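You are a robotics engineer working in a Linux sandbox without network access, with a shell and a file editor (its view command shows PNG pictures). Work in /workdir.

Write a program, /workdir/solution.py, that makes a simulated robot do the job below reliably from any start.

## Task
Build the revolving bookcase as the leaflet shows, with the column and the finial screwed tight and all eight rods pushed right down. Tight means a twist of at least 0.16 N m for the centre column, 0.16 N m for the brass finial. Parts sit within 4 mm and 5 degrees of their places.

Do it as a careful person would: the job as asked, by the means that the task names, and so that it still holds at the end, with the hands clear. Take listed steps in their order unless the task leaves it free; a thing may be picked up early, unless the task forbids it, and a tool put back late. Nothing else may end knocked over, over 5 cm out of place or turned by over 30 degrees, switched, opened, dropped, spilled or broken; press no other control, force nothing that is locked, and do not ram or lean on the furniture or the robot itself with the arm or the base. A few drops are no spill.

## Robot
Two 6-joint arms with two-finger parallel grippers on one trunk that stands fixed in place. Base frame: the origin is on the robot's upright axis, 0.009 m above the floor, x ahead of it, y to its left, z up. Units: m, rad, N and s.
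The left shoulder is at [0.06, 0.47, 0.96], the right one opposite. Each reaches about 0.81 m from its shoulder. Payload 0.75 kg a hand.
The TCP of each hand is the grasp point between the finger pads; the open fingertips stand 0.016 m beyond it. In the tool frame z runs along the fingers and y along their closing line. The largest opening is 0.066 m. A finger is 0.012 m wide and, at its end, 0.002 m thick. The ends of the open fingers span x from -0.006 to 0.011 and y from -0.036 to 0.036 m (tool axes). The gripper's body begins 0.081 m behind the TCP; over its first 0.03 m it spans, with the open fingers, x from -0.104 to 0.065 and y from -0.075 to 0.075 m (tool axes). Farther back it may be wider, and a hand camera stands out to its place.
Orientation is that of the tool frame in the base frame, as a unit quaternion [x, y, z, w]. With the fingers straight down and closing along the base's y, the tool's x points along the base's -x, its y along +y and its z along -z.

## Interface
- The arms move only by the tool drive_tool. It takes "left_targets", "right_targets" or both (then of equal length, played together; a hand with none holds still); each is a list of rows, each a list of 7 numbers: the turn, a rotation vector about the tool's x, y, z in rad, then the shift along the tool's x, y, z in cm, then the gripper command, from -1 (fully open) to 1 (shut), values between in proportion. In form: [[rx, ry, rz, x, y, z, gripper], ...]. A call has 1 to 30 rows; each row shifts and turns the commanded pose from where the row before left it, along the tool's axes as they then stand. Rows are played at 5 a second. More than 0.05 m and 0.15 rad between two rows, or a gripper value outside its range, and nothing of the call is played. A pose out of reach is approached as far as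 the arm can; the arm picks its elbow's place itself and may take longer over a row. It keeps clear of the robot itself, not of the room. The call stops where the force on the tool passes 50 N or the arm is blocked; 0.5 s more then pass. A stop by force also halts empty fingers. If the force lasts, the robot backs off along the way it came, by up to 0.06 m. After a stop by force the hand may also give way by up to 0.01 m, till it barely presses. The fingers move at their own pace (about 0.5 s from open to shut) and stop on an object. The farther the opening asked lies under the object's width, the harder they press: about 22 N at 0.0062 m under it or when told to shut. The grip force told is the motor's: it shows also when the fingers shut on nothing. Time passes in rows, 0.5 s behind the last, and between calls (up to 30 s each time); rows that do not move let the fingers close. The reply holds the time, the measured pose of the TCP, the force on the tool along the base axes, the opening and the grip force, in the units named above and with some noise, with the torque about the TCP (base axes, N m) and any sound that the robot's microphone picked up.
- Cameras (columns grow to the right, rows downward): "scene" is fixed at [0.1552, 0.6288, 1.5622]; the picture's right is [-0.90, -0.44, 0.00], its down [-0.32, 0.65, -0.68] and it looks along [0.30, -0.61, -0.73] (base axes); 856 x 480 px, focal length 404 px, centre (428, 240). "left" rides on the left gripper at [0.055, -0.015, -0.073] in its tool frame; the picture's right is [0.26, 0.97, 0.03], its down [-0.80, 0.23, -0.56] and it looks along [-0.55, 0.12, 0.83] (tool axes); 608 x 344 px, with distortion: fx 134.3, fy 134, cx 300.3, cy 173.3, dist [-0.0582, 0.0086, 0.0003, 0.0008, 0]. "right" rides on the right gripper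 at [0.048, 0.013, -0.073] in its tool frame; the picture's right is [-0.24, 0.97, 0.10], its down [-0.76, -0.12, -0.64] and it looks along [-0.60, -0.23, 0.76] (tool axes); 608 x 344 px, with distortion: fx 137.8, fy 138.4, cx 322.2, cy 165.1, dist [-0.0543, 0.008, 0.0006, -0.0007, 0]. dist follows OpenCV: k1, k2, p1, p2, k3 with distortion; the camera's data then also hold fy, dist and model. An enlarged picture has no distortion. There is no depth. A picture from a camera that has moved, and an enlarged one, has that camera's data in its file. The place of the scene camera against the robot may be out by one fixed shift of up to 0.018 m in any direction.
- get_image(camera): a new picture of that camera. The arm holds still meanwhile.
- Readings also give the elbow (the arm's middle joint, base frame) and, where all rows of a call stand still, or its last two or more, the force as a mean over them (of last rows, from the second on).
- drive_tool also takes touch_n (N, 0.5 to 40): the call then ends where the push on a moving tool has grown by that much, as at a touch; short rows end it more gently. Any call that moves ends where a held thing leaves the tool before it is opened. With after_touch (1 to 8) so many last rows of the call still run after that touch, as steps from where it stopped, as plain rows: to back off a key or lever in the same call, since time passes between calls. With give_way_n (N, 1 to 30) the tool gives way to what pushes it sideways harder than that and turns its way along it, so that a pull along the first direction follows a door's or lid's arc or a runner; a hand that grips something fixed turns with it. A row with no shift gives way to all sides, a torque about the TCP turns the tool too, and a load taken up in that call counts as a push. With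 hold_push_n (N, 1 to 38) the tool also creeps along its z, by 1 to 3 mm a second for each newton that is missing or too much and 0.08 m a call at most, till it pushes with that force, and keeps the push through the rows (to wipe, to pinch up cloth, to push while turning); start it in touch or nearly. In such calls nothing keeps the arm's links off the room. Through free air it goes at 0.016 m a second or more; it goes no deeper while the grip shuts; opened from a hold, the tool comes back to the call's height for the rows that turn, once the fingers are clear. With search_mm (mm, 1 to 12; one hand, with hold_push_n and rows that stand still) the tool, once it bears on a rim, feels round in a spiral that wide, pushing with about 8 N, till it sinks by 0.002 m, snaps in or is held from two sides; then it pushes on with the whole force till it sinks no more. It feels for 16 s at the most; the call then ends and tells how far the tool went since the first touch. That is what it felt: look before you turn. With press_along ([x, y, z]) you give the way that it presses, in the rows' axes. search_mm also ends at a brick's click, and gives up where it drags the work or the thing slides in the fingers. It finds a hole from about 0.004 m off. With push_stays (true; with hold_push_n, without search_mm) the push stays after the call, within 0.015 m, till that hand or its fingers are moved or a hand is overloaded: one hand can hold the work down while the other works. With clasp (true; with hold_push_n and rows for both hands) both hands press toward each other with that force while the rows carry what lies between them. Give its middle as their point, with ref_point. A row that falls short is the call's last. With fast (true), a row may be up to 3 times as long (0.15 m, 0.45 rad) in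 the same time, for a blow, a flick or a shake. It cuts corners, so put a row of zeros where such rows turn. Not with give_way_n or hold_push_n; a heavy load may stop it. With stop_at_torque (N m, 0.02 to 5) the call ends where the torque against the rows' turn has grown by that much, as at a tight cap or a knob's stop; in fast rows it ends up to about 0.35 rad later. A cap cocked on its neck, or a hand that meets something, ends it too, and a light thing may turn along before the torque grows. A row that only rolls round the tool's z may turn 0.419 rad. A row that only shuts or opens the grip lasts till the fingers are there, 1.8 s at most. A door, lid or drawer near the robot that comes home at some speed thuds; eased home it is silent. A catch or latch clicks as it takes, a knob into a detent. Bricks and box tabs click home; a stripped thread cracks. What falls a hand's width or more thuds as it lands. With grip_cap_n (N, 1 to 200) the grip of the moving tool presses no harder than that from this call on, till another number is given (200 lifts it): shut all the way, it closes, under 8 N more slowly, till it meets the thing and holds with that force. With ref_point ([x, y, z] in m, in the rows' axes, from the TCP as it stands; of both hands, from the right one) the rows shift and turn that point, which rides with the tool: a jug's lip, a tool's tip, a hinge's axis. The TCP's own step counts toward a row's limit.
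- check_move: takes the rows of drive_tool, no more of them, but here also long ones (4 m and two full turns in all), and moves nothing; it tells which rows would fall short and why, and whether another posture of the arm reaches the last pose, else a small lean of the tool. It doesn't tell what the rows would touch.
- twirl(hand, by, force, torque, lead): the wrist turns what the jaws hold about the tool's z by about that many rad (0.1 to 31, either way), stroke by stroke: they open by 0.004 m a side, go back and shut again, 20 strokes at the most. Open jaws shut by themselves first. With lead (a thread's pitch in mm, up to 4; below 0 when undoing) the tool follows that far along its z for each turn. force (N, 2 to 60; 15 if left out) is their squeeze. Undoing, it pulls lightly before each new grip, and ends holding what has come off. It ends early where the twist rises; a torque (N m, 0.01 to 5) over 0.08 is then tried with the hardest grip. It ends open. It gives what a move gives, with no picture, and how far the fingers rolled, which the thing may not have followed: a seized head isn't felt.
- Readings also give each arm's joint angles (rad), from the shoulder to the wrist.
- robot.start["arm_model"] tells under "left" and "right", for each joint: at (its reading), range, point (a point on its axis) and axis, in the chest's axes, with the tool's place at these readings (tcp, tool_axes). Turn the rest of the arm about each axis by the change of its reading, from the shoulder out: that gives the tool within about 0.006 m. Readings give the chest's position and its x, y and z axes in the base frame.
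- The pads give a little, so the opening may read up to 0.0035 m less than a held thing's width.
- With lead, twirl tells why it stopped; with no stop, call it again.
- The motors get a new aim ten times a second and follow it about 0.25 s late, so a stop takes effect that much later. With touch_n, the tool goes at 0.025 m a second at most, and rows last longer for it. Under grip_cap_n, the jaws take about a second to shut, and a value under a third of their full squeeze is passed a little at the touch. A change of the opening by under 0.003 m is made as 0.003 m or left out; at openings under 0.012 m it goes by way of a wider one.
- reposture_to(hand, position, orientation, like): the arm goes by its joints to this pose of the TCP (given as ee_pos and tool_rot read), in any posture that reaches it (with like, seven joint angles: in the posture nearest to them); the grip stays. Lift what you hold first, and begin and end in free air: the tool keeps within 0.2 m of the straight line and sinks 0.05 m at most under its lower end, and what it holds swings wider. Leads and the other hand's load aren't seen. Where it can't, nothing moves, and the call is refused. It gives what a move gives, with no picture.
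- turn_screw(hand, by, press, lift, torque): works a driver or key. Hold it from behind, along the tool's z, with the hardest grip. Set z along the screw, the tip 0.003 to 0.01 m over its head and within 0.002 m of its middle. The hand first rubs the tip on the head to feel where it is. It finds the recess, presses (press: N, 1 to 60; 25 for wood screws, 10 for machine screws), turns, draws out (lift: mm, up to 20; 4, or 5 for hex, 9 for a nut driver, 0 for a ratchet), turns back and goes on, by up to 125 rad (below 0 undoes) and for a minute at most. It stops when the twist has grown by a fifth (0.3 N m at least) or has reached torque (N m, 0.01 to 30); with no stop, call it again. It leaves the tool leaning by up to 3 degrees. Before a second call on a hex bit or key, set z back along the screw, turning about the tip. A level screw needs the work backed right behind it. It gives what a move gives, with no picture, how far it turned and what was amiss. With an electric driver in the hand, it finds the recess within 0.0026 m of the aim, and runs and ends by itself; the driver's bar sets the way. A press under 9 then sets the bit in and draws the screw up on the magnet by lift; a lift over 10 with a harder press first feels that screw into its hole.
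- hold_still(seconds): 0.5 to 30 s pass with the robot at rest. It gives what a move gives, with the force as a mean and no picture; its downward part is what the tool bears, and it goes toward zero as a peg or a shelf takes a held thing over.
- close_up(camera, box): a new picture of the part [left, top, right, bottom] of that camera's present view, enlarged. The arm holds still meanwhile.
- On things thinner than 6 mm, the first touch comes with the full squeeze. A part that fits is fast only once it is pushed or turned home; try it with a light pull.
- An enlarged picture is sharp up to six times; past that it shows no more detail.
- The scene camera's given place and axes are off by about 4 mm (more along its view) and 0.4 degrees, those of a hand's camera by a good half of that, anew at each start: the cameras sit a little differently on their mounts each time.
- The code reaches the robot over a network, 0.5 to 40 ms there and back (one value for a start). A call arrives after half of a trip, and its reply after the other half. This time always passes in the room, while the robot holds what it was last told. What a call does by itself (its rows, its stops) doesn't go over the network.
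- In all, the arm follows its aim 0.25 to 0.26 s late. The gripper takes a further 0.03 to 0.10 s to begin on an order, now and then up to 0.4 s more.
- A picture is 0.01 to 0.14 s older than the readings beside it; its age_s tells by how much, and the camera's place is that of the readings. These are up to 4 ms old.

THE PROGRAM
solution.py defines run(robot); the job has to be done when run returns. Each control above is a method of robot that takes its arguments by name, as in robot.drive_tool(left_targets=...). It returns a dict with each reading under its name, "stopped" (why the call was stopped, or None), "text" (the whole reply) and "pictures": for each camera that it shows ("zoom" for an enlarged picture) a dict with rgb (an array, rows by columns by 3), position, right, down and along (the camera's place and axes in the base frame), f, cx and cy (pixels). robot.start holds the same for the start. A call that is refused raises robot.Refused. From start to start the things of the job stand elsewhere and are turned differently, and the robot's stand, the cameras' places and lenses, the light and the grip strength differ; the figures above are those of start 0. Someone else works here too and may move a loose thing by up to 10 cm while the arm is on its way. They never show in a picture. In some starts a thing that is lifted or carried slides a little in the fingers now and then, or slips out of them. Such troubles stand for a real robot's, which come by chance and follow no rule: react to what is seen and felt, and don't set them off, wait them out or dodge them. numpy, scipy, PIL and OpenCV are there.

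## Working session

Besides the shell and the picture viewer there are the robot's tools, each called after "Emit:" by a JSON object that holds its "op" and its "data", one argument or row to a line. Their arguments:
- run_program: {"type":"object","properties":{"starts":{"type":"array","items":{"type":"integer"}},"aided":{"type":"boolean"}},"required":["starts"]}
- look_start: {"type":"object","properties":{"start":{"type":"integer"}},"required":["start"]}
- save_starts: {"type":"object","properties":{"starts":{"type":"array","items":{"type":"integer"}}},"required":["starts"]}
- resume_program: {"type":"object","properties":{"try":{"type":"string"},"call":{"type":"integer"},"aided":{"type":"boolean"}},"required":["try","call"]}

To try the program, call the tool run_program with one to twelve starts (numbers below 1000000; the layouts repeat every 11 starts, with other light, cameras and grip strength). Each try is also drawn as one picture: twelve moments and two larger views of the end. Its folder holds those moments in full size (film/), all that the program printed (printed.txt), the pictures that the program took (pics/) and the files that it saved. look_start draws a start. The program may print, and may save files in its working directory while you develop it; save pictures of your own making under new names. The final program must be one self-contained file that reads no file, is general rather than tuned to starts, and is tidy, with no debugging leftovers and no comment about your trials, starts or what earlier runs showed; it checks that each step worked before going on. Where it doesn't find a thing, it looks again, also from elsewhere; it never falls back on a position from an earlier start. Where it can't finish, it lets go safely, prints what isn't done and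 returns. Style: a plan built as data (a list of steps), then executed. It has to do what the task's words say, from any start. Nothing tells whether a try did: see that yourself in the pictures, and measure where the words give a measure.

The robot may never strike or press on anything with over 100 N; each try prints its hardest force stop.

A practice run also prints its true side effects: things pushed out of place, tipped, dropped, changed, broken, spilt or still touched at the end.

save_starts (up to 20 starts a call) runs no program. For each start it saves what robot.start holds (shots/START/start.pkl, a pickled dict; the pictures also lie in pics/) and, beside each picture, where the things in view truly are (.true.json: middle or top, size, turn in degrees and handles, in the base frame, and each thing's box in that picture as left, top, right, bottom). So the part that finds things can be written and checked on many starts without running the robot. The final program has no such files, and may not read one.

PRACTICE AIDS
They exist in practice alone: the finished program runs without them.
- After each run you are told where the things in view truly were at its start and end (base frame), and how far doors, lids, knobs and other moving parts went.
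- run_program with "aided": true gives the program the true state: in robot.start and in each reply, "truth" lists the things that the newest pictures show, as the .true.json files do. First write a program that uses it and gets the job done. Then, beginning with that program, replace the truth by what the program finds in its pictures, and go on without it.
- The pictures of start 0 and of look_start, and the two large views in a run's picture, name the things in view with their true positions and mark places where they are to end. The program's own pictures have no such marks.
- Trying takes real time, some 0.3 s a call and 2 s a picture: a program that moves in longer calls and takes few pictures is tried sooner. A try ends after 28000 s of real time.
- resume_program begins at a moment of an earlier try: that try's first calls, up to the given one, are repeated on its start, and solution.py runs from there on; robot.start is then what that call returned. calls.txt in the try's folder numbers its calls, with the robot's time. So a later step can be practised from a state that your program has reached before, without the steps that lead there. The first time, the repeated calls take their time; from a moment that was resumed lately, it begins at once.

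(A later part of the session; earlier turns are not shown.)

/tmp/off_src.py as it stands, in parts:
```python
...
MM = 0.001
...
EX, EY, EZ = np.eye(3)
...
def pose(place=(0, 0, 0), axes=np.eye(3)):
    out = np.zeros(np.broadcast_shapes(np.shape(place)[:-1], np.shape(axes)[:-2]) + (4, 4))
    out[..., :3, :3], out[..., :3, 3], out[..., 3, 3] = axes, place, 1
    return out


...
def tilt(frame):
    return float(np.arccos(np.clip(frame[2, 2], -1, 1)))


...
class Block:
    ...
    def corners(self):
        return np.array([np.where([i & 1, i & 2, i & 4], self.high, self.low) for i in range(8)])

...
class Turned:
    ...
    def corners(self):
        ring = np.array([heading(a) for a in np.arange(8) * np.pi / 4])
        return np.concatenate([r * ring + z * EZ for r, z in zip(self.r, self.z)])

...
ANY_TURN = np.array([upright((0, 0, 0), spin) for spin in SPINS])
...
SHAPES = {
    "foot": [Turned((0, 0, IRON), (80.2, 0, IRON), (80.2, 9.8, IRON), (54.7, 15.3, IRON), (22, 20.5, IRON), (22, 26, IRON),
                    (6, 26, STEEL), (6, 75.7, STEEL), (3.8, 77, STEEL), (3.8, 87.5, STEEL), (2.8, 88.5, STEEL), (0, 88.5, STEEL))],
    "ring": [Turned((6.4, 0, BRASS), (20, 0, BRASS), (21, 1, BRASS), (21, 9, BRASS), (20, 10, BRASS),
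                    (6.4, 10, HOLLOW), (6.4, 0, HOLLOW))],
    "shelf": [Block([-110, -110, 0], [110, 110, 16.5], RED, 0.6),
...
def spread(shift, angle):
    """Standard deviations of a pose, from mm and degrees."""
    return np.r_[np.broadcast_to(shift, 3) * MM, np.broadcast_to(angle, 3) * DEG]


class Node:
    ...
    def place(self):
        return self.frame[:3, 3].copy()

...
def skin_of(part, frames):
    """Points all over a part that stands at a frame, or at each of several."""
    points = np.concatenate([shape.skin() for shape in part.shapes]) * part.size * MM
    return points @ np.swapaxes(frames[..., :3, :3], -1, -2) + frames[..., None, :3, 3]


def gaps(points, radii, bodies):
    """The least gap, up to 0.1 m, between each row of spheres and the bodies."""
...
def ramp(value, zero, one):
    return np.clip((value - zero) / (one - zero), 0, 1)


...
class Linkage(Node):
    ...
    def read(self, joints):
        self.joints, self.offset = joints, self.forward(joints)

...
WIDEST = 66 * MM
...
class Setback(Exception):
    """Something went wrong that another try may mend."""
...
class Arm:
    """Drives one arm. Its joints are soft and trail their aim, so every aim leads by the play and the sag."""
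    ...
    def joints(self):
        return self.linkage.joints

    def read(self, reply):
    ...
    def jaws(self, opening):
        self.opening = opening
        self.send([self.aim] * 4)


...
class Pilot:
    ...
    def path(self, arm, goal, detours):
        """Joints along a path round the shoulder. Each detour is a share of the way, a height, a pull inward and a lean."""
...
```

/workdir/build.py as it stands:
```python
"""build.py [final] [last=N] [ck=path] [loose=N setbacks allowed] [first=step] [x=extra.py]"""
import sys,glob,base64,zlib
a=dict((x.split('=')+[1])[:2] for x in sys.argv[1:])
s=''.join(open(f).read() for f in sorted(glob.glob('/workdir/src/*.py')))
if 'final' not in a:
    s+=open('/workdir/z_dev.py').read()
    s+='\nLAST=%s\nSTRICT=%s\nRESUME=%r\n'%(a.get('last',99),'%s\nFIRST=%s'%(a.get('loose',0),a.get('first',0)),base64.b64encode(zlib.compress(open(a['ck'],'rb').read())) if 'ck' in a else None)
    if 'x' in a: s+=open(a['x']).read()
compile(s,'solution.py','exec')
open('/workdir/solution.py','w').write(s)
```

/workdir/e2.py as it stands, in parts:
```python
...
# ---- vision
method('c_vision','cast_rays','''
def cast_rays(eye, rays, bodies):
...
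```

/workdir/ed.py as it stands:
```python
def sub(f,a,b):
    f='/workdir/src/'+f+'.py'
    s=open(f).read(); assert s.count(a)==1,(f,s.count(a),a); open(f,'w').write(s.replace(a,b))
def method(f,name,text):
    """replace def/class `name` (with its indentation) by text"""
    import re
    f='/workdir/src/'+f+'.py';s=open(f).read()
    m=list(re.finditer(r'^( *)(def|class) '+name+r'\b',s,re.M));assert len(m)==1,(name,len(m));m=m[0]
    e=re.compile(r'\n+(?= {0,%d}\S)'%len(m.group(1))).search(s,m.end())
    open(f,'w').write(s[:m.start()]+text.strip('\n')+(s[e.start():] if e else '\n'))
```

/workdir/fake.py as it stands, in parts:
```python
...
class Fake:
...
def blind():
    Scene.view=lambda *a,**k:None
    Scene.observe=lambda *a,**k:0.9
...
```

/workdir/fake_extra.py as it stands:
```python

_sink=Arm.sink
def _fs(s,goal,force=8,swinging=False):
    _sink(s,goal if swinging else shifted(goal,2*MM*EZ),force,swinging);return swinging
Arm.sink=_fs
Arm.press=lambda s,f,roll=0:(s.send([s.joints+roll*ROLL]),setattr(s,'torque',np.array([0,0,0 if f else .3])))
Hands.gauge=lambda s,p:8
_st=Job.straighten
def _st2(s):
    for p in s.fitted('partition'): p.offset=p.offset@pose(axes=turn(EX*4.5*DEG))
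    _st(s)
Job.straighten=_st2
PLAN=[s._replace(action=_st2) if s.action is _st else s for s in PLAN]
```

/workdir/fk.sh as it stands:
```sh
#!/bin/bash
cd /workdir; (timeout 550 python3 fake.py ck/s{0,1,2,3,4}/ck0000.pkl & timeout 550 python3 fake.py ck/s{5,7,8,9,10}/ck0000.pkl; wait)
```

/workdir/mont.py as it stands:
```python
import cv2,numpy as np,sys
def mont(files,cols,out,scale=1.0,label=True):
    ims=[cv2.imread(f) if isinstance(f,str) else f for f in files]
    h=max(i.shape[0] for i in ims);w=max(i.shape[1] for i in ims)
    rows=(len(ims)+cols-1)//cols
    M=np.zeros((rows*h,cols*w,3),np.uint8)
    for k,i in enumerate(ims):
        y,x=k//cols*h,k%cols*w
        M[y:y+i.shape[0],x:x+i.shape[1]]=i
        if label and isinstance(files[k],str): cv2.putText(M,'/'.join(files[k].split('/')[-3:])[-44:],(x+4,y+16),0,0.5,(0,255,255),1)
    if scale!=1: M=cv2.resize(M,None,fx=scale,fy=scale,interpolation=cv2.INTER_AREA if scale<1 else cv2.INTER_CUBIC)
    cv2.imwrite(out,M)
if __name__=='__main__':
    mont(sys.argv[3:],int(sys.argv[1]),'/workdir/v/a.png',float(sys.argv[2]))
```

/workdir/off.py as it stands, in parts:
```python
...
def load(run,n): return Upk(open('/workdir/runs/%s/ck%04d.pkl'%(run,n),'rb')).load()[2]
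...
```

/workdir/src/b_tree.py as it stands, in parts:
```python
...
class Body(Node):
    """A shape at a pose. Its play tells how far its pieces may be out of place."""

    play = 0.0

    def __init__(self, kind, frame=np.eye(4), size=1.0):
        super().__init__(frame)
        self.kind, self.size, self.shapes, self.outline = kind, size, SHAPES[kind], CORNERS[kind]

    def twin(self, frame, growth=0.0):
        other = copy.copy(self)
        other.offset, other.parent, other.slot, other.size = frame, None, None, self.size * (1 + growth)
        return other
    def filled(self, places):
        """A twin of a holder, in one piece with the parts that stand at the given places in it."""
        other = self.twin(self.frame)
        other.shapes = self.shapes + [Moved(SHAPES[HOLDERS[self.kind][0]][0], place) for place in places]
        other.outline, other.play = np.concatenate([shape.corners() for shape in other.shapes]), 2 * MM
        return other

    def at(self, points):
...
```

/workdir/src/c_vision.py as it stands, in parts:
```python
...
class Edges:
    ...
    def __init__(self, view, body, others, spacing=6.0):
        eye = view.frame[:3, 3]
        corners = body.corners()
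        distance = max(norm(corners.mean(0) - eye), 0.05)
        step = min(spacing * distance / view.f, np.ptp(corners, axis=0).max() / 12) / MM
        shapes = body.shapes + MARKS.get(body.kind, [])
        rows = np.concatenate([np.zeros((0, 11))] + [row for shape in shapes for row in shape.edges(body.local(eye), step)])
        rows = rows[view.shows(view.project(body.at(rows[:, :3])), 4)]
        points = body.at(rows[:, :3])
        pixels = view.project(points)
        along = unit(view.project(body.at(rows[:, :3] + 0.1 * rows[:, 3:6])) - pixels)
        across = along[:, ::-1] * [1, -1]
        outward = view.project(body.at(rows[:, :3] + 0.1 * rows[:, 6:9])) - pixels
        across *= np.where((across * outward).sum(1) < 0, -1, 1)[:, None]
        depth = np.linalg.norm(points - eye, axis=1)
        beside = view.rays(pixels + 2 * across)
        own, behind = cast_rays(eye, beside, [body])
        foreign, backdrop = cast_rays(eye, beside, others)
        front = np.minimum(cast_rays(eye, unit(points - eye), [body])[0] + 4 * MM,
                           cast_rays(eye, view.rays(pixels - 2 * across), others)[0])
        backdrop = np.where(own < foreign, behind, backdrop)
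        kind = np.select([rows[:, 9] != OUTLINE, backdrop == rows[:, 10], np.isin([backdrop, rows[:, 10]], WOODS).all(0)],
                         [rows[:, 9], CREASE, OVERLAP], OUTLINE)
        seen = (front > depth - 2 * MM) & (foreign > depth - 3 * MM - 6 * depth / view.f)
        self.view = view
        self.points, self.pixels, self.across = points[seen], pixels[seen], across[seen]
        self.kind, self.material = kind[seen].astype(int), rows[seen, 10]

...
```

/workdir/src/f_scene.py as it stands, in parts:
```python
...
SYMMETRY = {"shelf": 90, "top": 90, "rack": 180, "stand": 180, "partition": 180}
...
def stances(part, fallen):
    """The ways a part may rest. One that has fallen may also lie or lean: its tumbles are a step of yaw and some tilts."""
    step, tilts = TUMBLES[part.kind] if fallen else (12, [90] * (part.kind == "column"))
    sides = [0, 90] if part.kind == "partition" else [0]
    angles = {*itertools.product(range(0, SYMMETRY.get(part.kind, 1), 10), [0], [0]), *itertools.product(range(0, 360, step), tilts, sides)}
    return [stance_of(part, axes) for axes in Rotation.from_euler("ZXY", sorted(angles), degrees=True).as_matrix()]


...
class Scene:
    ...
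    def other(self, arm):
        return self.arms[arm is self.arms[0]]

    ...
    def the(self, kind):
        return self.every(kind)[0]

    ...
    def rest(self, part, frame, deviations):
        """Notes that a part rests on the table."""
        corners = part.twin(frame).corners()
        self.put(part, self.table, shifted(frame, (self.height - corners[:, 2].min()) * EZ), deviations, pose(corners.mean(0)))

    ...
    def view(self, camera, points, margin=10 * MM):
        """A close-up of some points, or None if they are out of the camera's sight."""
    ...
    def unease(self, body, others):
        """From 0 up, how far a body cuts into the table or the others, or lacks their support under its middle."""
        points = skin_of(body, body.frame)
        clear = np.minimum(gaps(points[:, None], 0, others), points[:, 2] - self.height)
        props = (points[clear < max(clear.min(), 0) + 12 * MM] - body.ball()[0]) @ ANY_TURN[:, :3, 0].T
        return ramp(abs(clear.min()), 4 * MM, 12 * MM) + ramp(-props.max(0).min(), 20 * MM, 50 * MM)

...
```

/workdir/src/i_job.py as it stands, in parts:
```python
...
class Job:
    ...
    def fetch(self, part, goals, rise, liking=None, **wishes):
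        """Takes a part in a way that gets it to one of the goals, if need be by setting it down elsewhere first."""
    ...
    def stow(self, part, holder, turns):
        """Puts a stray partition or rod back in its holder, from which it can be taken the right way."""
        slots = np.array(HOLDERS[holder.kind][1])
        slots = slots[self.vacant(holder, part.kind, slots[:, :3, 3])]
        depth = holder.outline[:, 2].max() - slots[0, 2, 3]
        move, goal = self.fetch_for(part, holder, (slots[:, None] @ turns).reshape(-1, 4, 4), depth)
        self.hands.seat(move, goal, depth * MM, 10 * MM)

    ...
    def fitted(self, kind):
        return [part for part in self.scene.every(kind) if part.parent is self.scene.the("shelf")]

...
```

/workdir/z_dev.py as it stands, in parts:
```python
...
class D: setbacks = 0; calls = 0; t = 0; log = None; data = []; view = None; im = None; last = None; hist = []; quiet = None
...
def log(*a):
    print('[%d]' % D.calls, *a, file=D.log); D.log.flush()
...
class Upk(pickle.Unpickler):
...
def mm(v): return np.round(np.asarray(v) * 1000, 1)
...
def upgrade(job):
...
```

View /workdir/v/a.png

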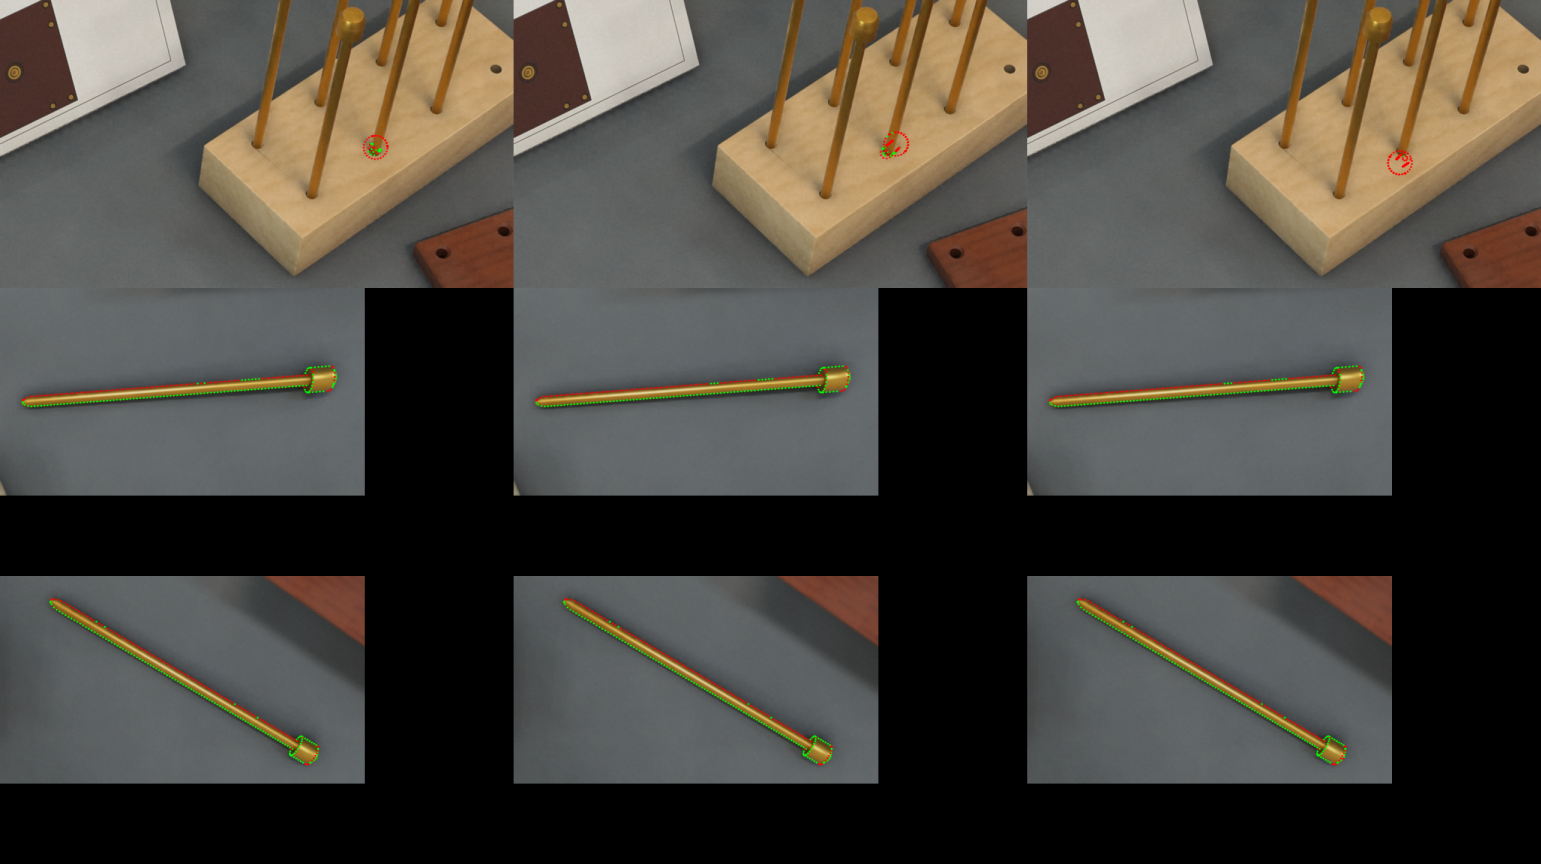

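```bash
cd /workdir && python3 - <<'E'
from ed import *
sub('c_vision','''        seen = (front > depth - 2 * MM) & (foreign > depth - 3 * MM - 6 * depth / view.f)
''','''        seen = np.flatnonzero((front > depth - 2 * MM) & (foreign > depth - 3 * MM - 6 * depth / view.f))
        cells = np.c_[pixels // (0.5 * step * MM * view.f / distance), across.round()]
        seen = np.sort(seen[np.unique(cells[seen], axis=0, return_index=True)[1]])
''')
sub('b_tree','''    """A shape at a pose. Its play tells how far its pieces may be out of place."""

    play = 0.0
''','''    """A shape at a pose."""
''')
sub('b_tree','''        other.outline, other.play = np.concatenate([shape.corners() for shape in other.shapes]), 2 * MM
        return other
''','''        other.outline = np.concatenate([shape.corners() for shape in other.shapes])
        return other

    @property
    def play(self):
        """How far its edges may seem out of place: what stands in a holder is loose, and a lying rod mirrors the table."""
        return 2 * MM if len(self.shapes) > len(SHAPES[self.kind]) else 1 * MM * (self.kind == "rod" and tilt(self.frame) > 1)
''')
E
timeout 300 python3 t3.py 109:562 109:570 109:610 105:541 105:548 105:803 104:532 104:594 109:464 | grep -v '^\['
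```

```text
109:562 scene 1 8s
   0.71 n65 [ 544. -344.  863.] tilt 2 unease 0.0 1171.3
   0.74 n79 [ 515. -102.  735.] tilt 92 unease 0.2 1171.3
109:570 right 2 28s
   0.82 n165 [532. -81. 690.] tilt 95 unease 1.0 1154.9
109:610 right 2 31s
   0.67 n195 [516. -99. 732.] tilt 88 unease 0.1 1277.0
105:541 scene 1 10s
105:548 right 2 31s
105:803 scene 1 9s
   0.97 n220 [ 439. -200.  776.] tilt 69 unease 0.8 3518.9
   0.92 n151 [ 432. -215.  805.] tilt 139 unease 0.7 3518.9
   0.83 n201 [ 441. -199.  772.] tilt 112 unease 0.5 3518.9
   0.98 n226 [ 435. -196.  779.] tilt 77 unease 1.0 3518.9
   0.79 n153 [ 428. -217.  814.] tilt 141 unease 0.7 3518.9
   0.79 n225 [ 437. -193.  772.] tilt 105 unease 0.9 3518.9
104:532 scene 1 7s
   0.97 n190 [544. -55. 753.] tilt 90 unease 0.0 3947.1
   0.80 n186 [547. -58. 746.] tilt 88 unease 0.0 3947.1
   0.77 n194 [523. -34. 777.] tilt 105 unease 0.1 3947.1
   0.92 n188 [540. -53. 764.] tilt 88 unease 0.8 3947.1
   0.85 n188 [518. -36. 814.] tilt 142 unease 0.7 3680.3
104:594 scene 1 7s
   1.00 n189 [ 560. -146.  748.] tilt 87 unease 0.0 3956.4
109:464 scene 1 8s
   0.98 n179 [279. -13. 783.] tilt 93 unease 0.0 2659.2
   0.95 n175 [266.   4. 824.] tilt 138 unease 0.4 2659.2
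   0.82 n186 [279. -13. 784.] tilt 88 unease 0.0 2659.2
```

```bash
cd /workdir && cat > t4.py <<'E'
from off import *
import re
for s in (104,105,109):
    r='032_start%d'%s
    for n in re.findall(r'\[(\d+)\]\s+gauged',open('runs/%s/log.txt'%r).read()):
        try: job=load(r,int(n))
        except FileNotFoundError: continue
        p=job.wanted;sc=job.scene;o=[x for x in sc.parts if x is not p];pts=skin_of(p,p.frame)
        print(s,n,p.kind,'%.2f'%sc.unease(p,o),'%.0f %.0f'%(gaps(pts[None],0,o)[0]/MM,(pts[:,2].min()-sc.height)/MM),end=' | ')
E
timeout 100 python3 t4.py
```

```text
104 145 shelf 0.00 55 2 | 104 220 finial 0.00 57 0 | 104 253 finial 0.00 34 2 | 104 539 rod 0.00 10 -1 | 104 597 rod 0.00 100 -1 | 104 655 top 0.00 42 0 | 104 716 column 0.00 35 -1 | 105 152 column 0.00 100 -2 | 105 211 finial 0.00 60 -0 | 105 320 ring 0.00 29 -1 | 105 425 shelf 0.00 53 1 | 105 458 shelf 0.00 15 1 | 105 810 rod 0.39 7 12 | 105 867 top 0.00 0 1 | 105 929 column 0.00 100 -0 | 109 181 finial 0.00 34 -0 | 109 258 finial 0.00 86 1 | 109 282 finial 0.00 100 1 | 109 476 rod 0.00 3 49 | 109 733 rod 0.12 35 -5 | 109 784 top 0.52 -8 40 | 109 881 column 0.00 53 4 | 109 914 column 0.00 7 -2 | 
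```

```bash
cd /workdir && python3 - <<'E'
from ed import *
sub('f_scene','''        return ramp(abs(clear.min()), 4 * MM, 12 * MM) + ramp''','''        return ramp(abs(clear.min() - 2.5 * MM), 6.5 * MM, 14.5 * MM) + ramp''')
sub('f_scene','''    angles = {*itertools.product(range(0, SYMMETRY.get(part.kind, 1), 10), [0], [0]), *itertools.product(range(0, 360, step), tilts, sides)}
''','''    yaws = range(0, SYMMETRY.get(part.kind, part.kind != "rod"), 10)
    angles = {*itertools.product(yaws, [0], [0]), *itertools.product(range(0, 360, step), tilts, sides)}
''')
E
cat > t5.py <<'E'
from fake import *
blind()
for r,n in [('032_start104',539),('032_start104',597),('032_start109',733),('032_start105',810),('032_start109',914),('032_start109',228),('032_start109',181)]:
    first,D.calls,job=Upk(open('/workdir/runs/%s/ck%04d.pkl'%(r,n),'rb')).load();os.chdir('/tmp');D.log=open('t5_%d.txt'%n,'w');upgrade(job);D.job=job
    for a in job.scene.arms: a.aim=a.joints
    D.robot=Fake(job);t=time.process_time();p=job.wanted;sc=job.scene
    if p.corners()[:,2].min()<sc.height: sc.rest(p,p.frame,spread(2,1))
    try:
        if p.kind=='rod': job.stow(p,sc.the('stand'),ANY_TURN)
        else: job.fetch(p,pose(job.site+.1*EZ)@ANY_TURN,.03,plumb)
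        res='ok'
    except Setback as e: res=e
    print(r,n,p.kind,res,'cpu %.0f'%(time.process_time()-t));os.system("grep -E ' take' /tmp/t5_%d.txt"%n)
E
timeout 500 python3 -u t5.py; cat xd.py | head -5
```

```text
032_start104 539 rod ok cpu 0
[539]  take rod [ 602.2 -127.9  747.6] right 5.77 dir [-27. -93. -26.] [ 3.4 11.8 78.8]
032_start104 597 rod ok cpu 1
[597]  take rod [ 470.7 -137.8  747.1] right 4.83 dir [ 13. -93.  34.] [ -1.6  11.5 165.2]
032_start109 733 rod ok cpu 0
[733]  take rod [ 493.4 -191.5  736.7] right 4.89 dir [-13. -93.  34.] [  1.6  11.5 170. ]
032_start105 810 rod ok cpu 0
[810]  take rod [ 397.4 -111.4  750.5] right 3.07 dir [ 28. -92. -26.] [ -4.   13.2 173.2]
032_start109 914 column ok cpu 17
[914]  take column [460.2 216.1 747.7] left 4.89 dir [-13. -96. -26.] [1.2 8.4 7.1]
[930]  take column [457.6 216.6 747.7] left 2.25 dir [-19. -68. -71.] [ 1.   3.4 81.1]
[946]  take column [470.  220.  730.1] left 0.0 dir [   0.    0. -100.] [ -0.9   0.5 126. ]
032_start109 228 finial ok cpu 3
[228]  take finial [377.1 537.7 744.5] left 2.92 dir [-25. -66. -71.] [ 1.5  4.  16.4]
[244]  take finial [430.  560.  730.1] left 0.41 dir [   0.    0. -100.] [ 0.9 -0.5 19.9]
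032_start109 181 finial ok cpu 9
[181]  take finial [271.7 425.8 749.2] left 3.46 dir [  -8. -100.   -0.] [ 0.7  9.  10.9]
[198]  take finial [375.7 513.8 743.9] left 2.93 dir [-25. -66. -71.] [ 1.5  4.  16.4]
[214]  take finial [430.  520.  729.6] left 0.7 dir [   0.    0. -100.] [-0.7  0.7 19.9]

# ---- test of the recovery: the program itself opens its fingers on the way
DROPS = {'ring': [1, .6], 'shelf': [1, .9], 'column': [1, .5], 'finial': [1, .9]}
_follow = Arm.follow
def _f(s, path, trust=.6, stride=6 * MM):
```

```bash
cd /workdir && ./fk.sh; cat > xd.py <<'E'

# ---- test of the recovery: the program itself opens its fingers on the way
DROPS = {'rod': [1, 7, 0.15, 0.8]}
_follow = Arm.follow
def _f(s, path, trust=.6, stride=6 * MM):
    if not hasattr(D, 'rng'): D.rng = np.random.default_rng(int(abs(s.joints[0]) * 1e6))
    d = s.load and stride > 30 * MM and DROPS.get(s.load.kind)
    if d and d[0] and len(D.job.fitted(s.load.kind)) >= d[1]:
        d[0] -= 1
        k = int(D.rng.uniform(*d[2:]) * len(path)) + 1
        _follow(s, path[:k], trust, stride)
        log('DROP', s.load.kind, mm(s.load.place))
        with contextlib.suppress(Setback): s.jaws(min(s.width + 14 * MM, WIDEST))
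        s.jaws(0)
        raise Setback('test drop')
    return _follow(s, path, trust, stride)
Arm.follow = _f
E
python3 build.py loose=14 x=xd.py
```

```text
ck/s0/ck0000.pkl ok 730 cpu 30 [338.8  32.  735.8]
ck/s1/ck0000.pkl ok 730 cpu 30 [352.7  40.  738.8]
ck/s2/ck0000.pkl ok 749 cpu 28 [339.2  32.  737.5]
ck/s3/ck0000.pkl ok 739 cpu 26 [335.8  28.  737.1]
ck/s4/ck0000.pkl ok 720 cpu 32 [338.5  32.  736.8]
ck/s5/ck0000.pkl ok 812 cpu 33 [340.5  32.  736.5]
ck/s7/ck0000.pkl ok 733 cpu 29 [351.3  40.  738.1]
ck/s8/ck0000.pkl ok 721 cpu 29 [346.4  36.  736.6]
ck/s9/ck0000.pkl ok 739 cpu 31 [341.9  32.  738.3]
ck/s10/ck0000.pkl ok 757 cpu 32 [340.1  32.  737.1]
```

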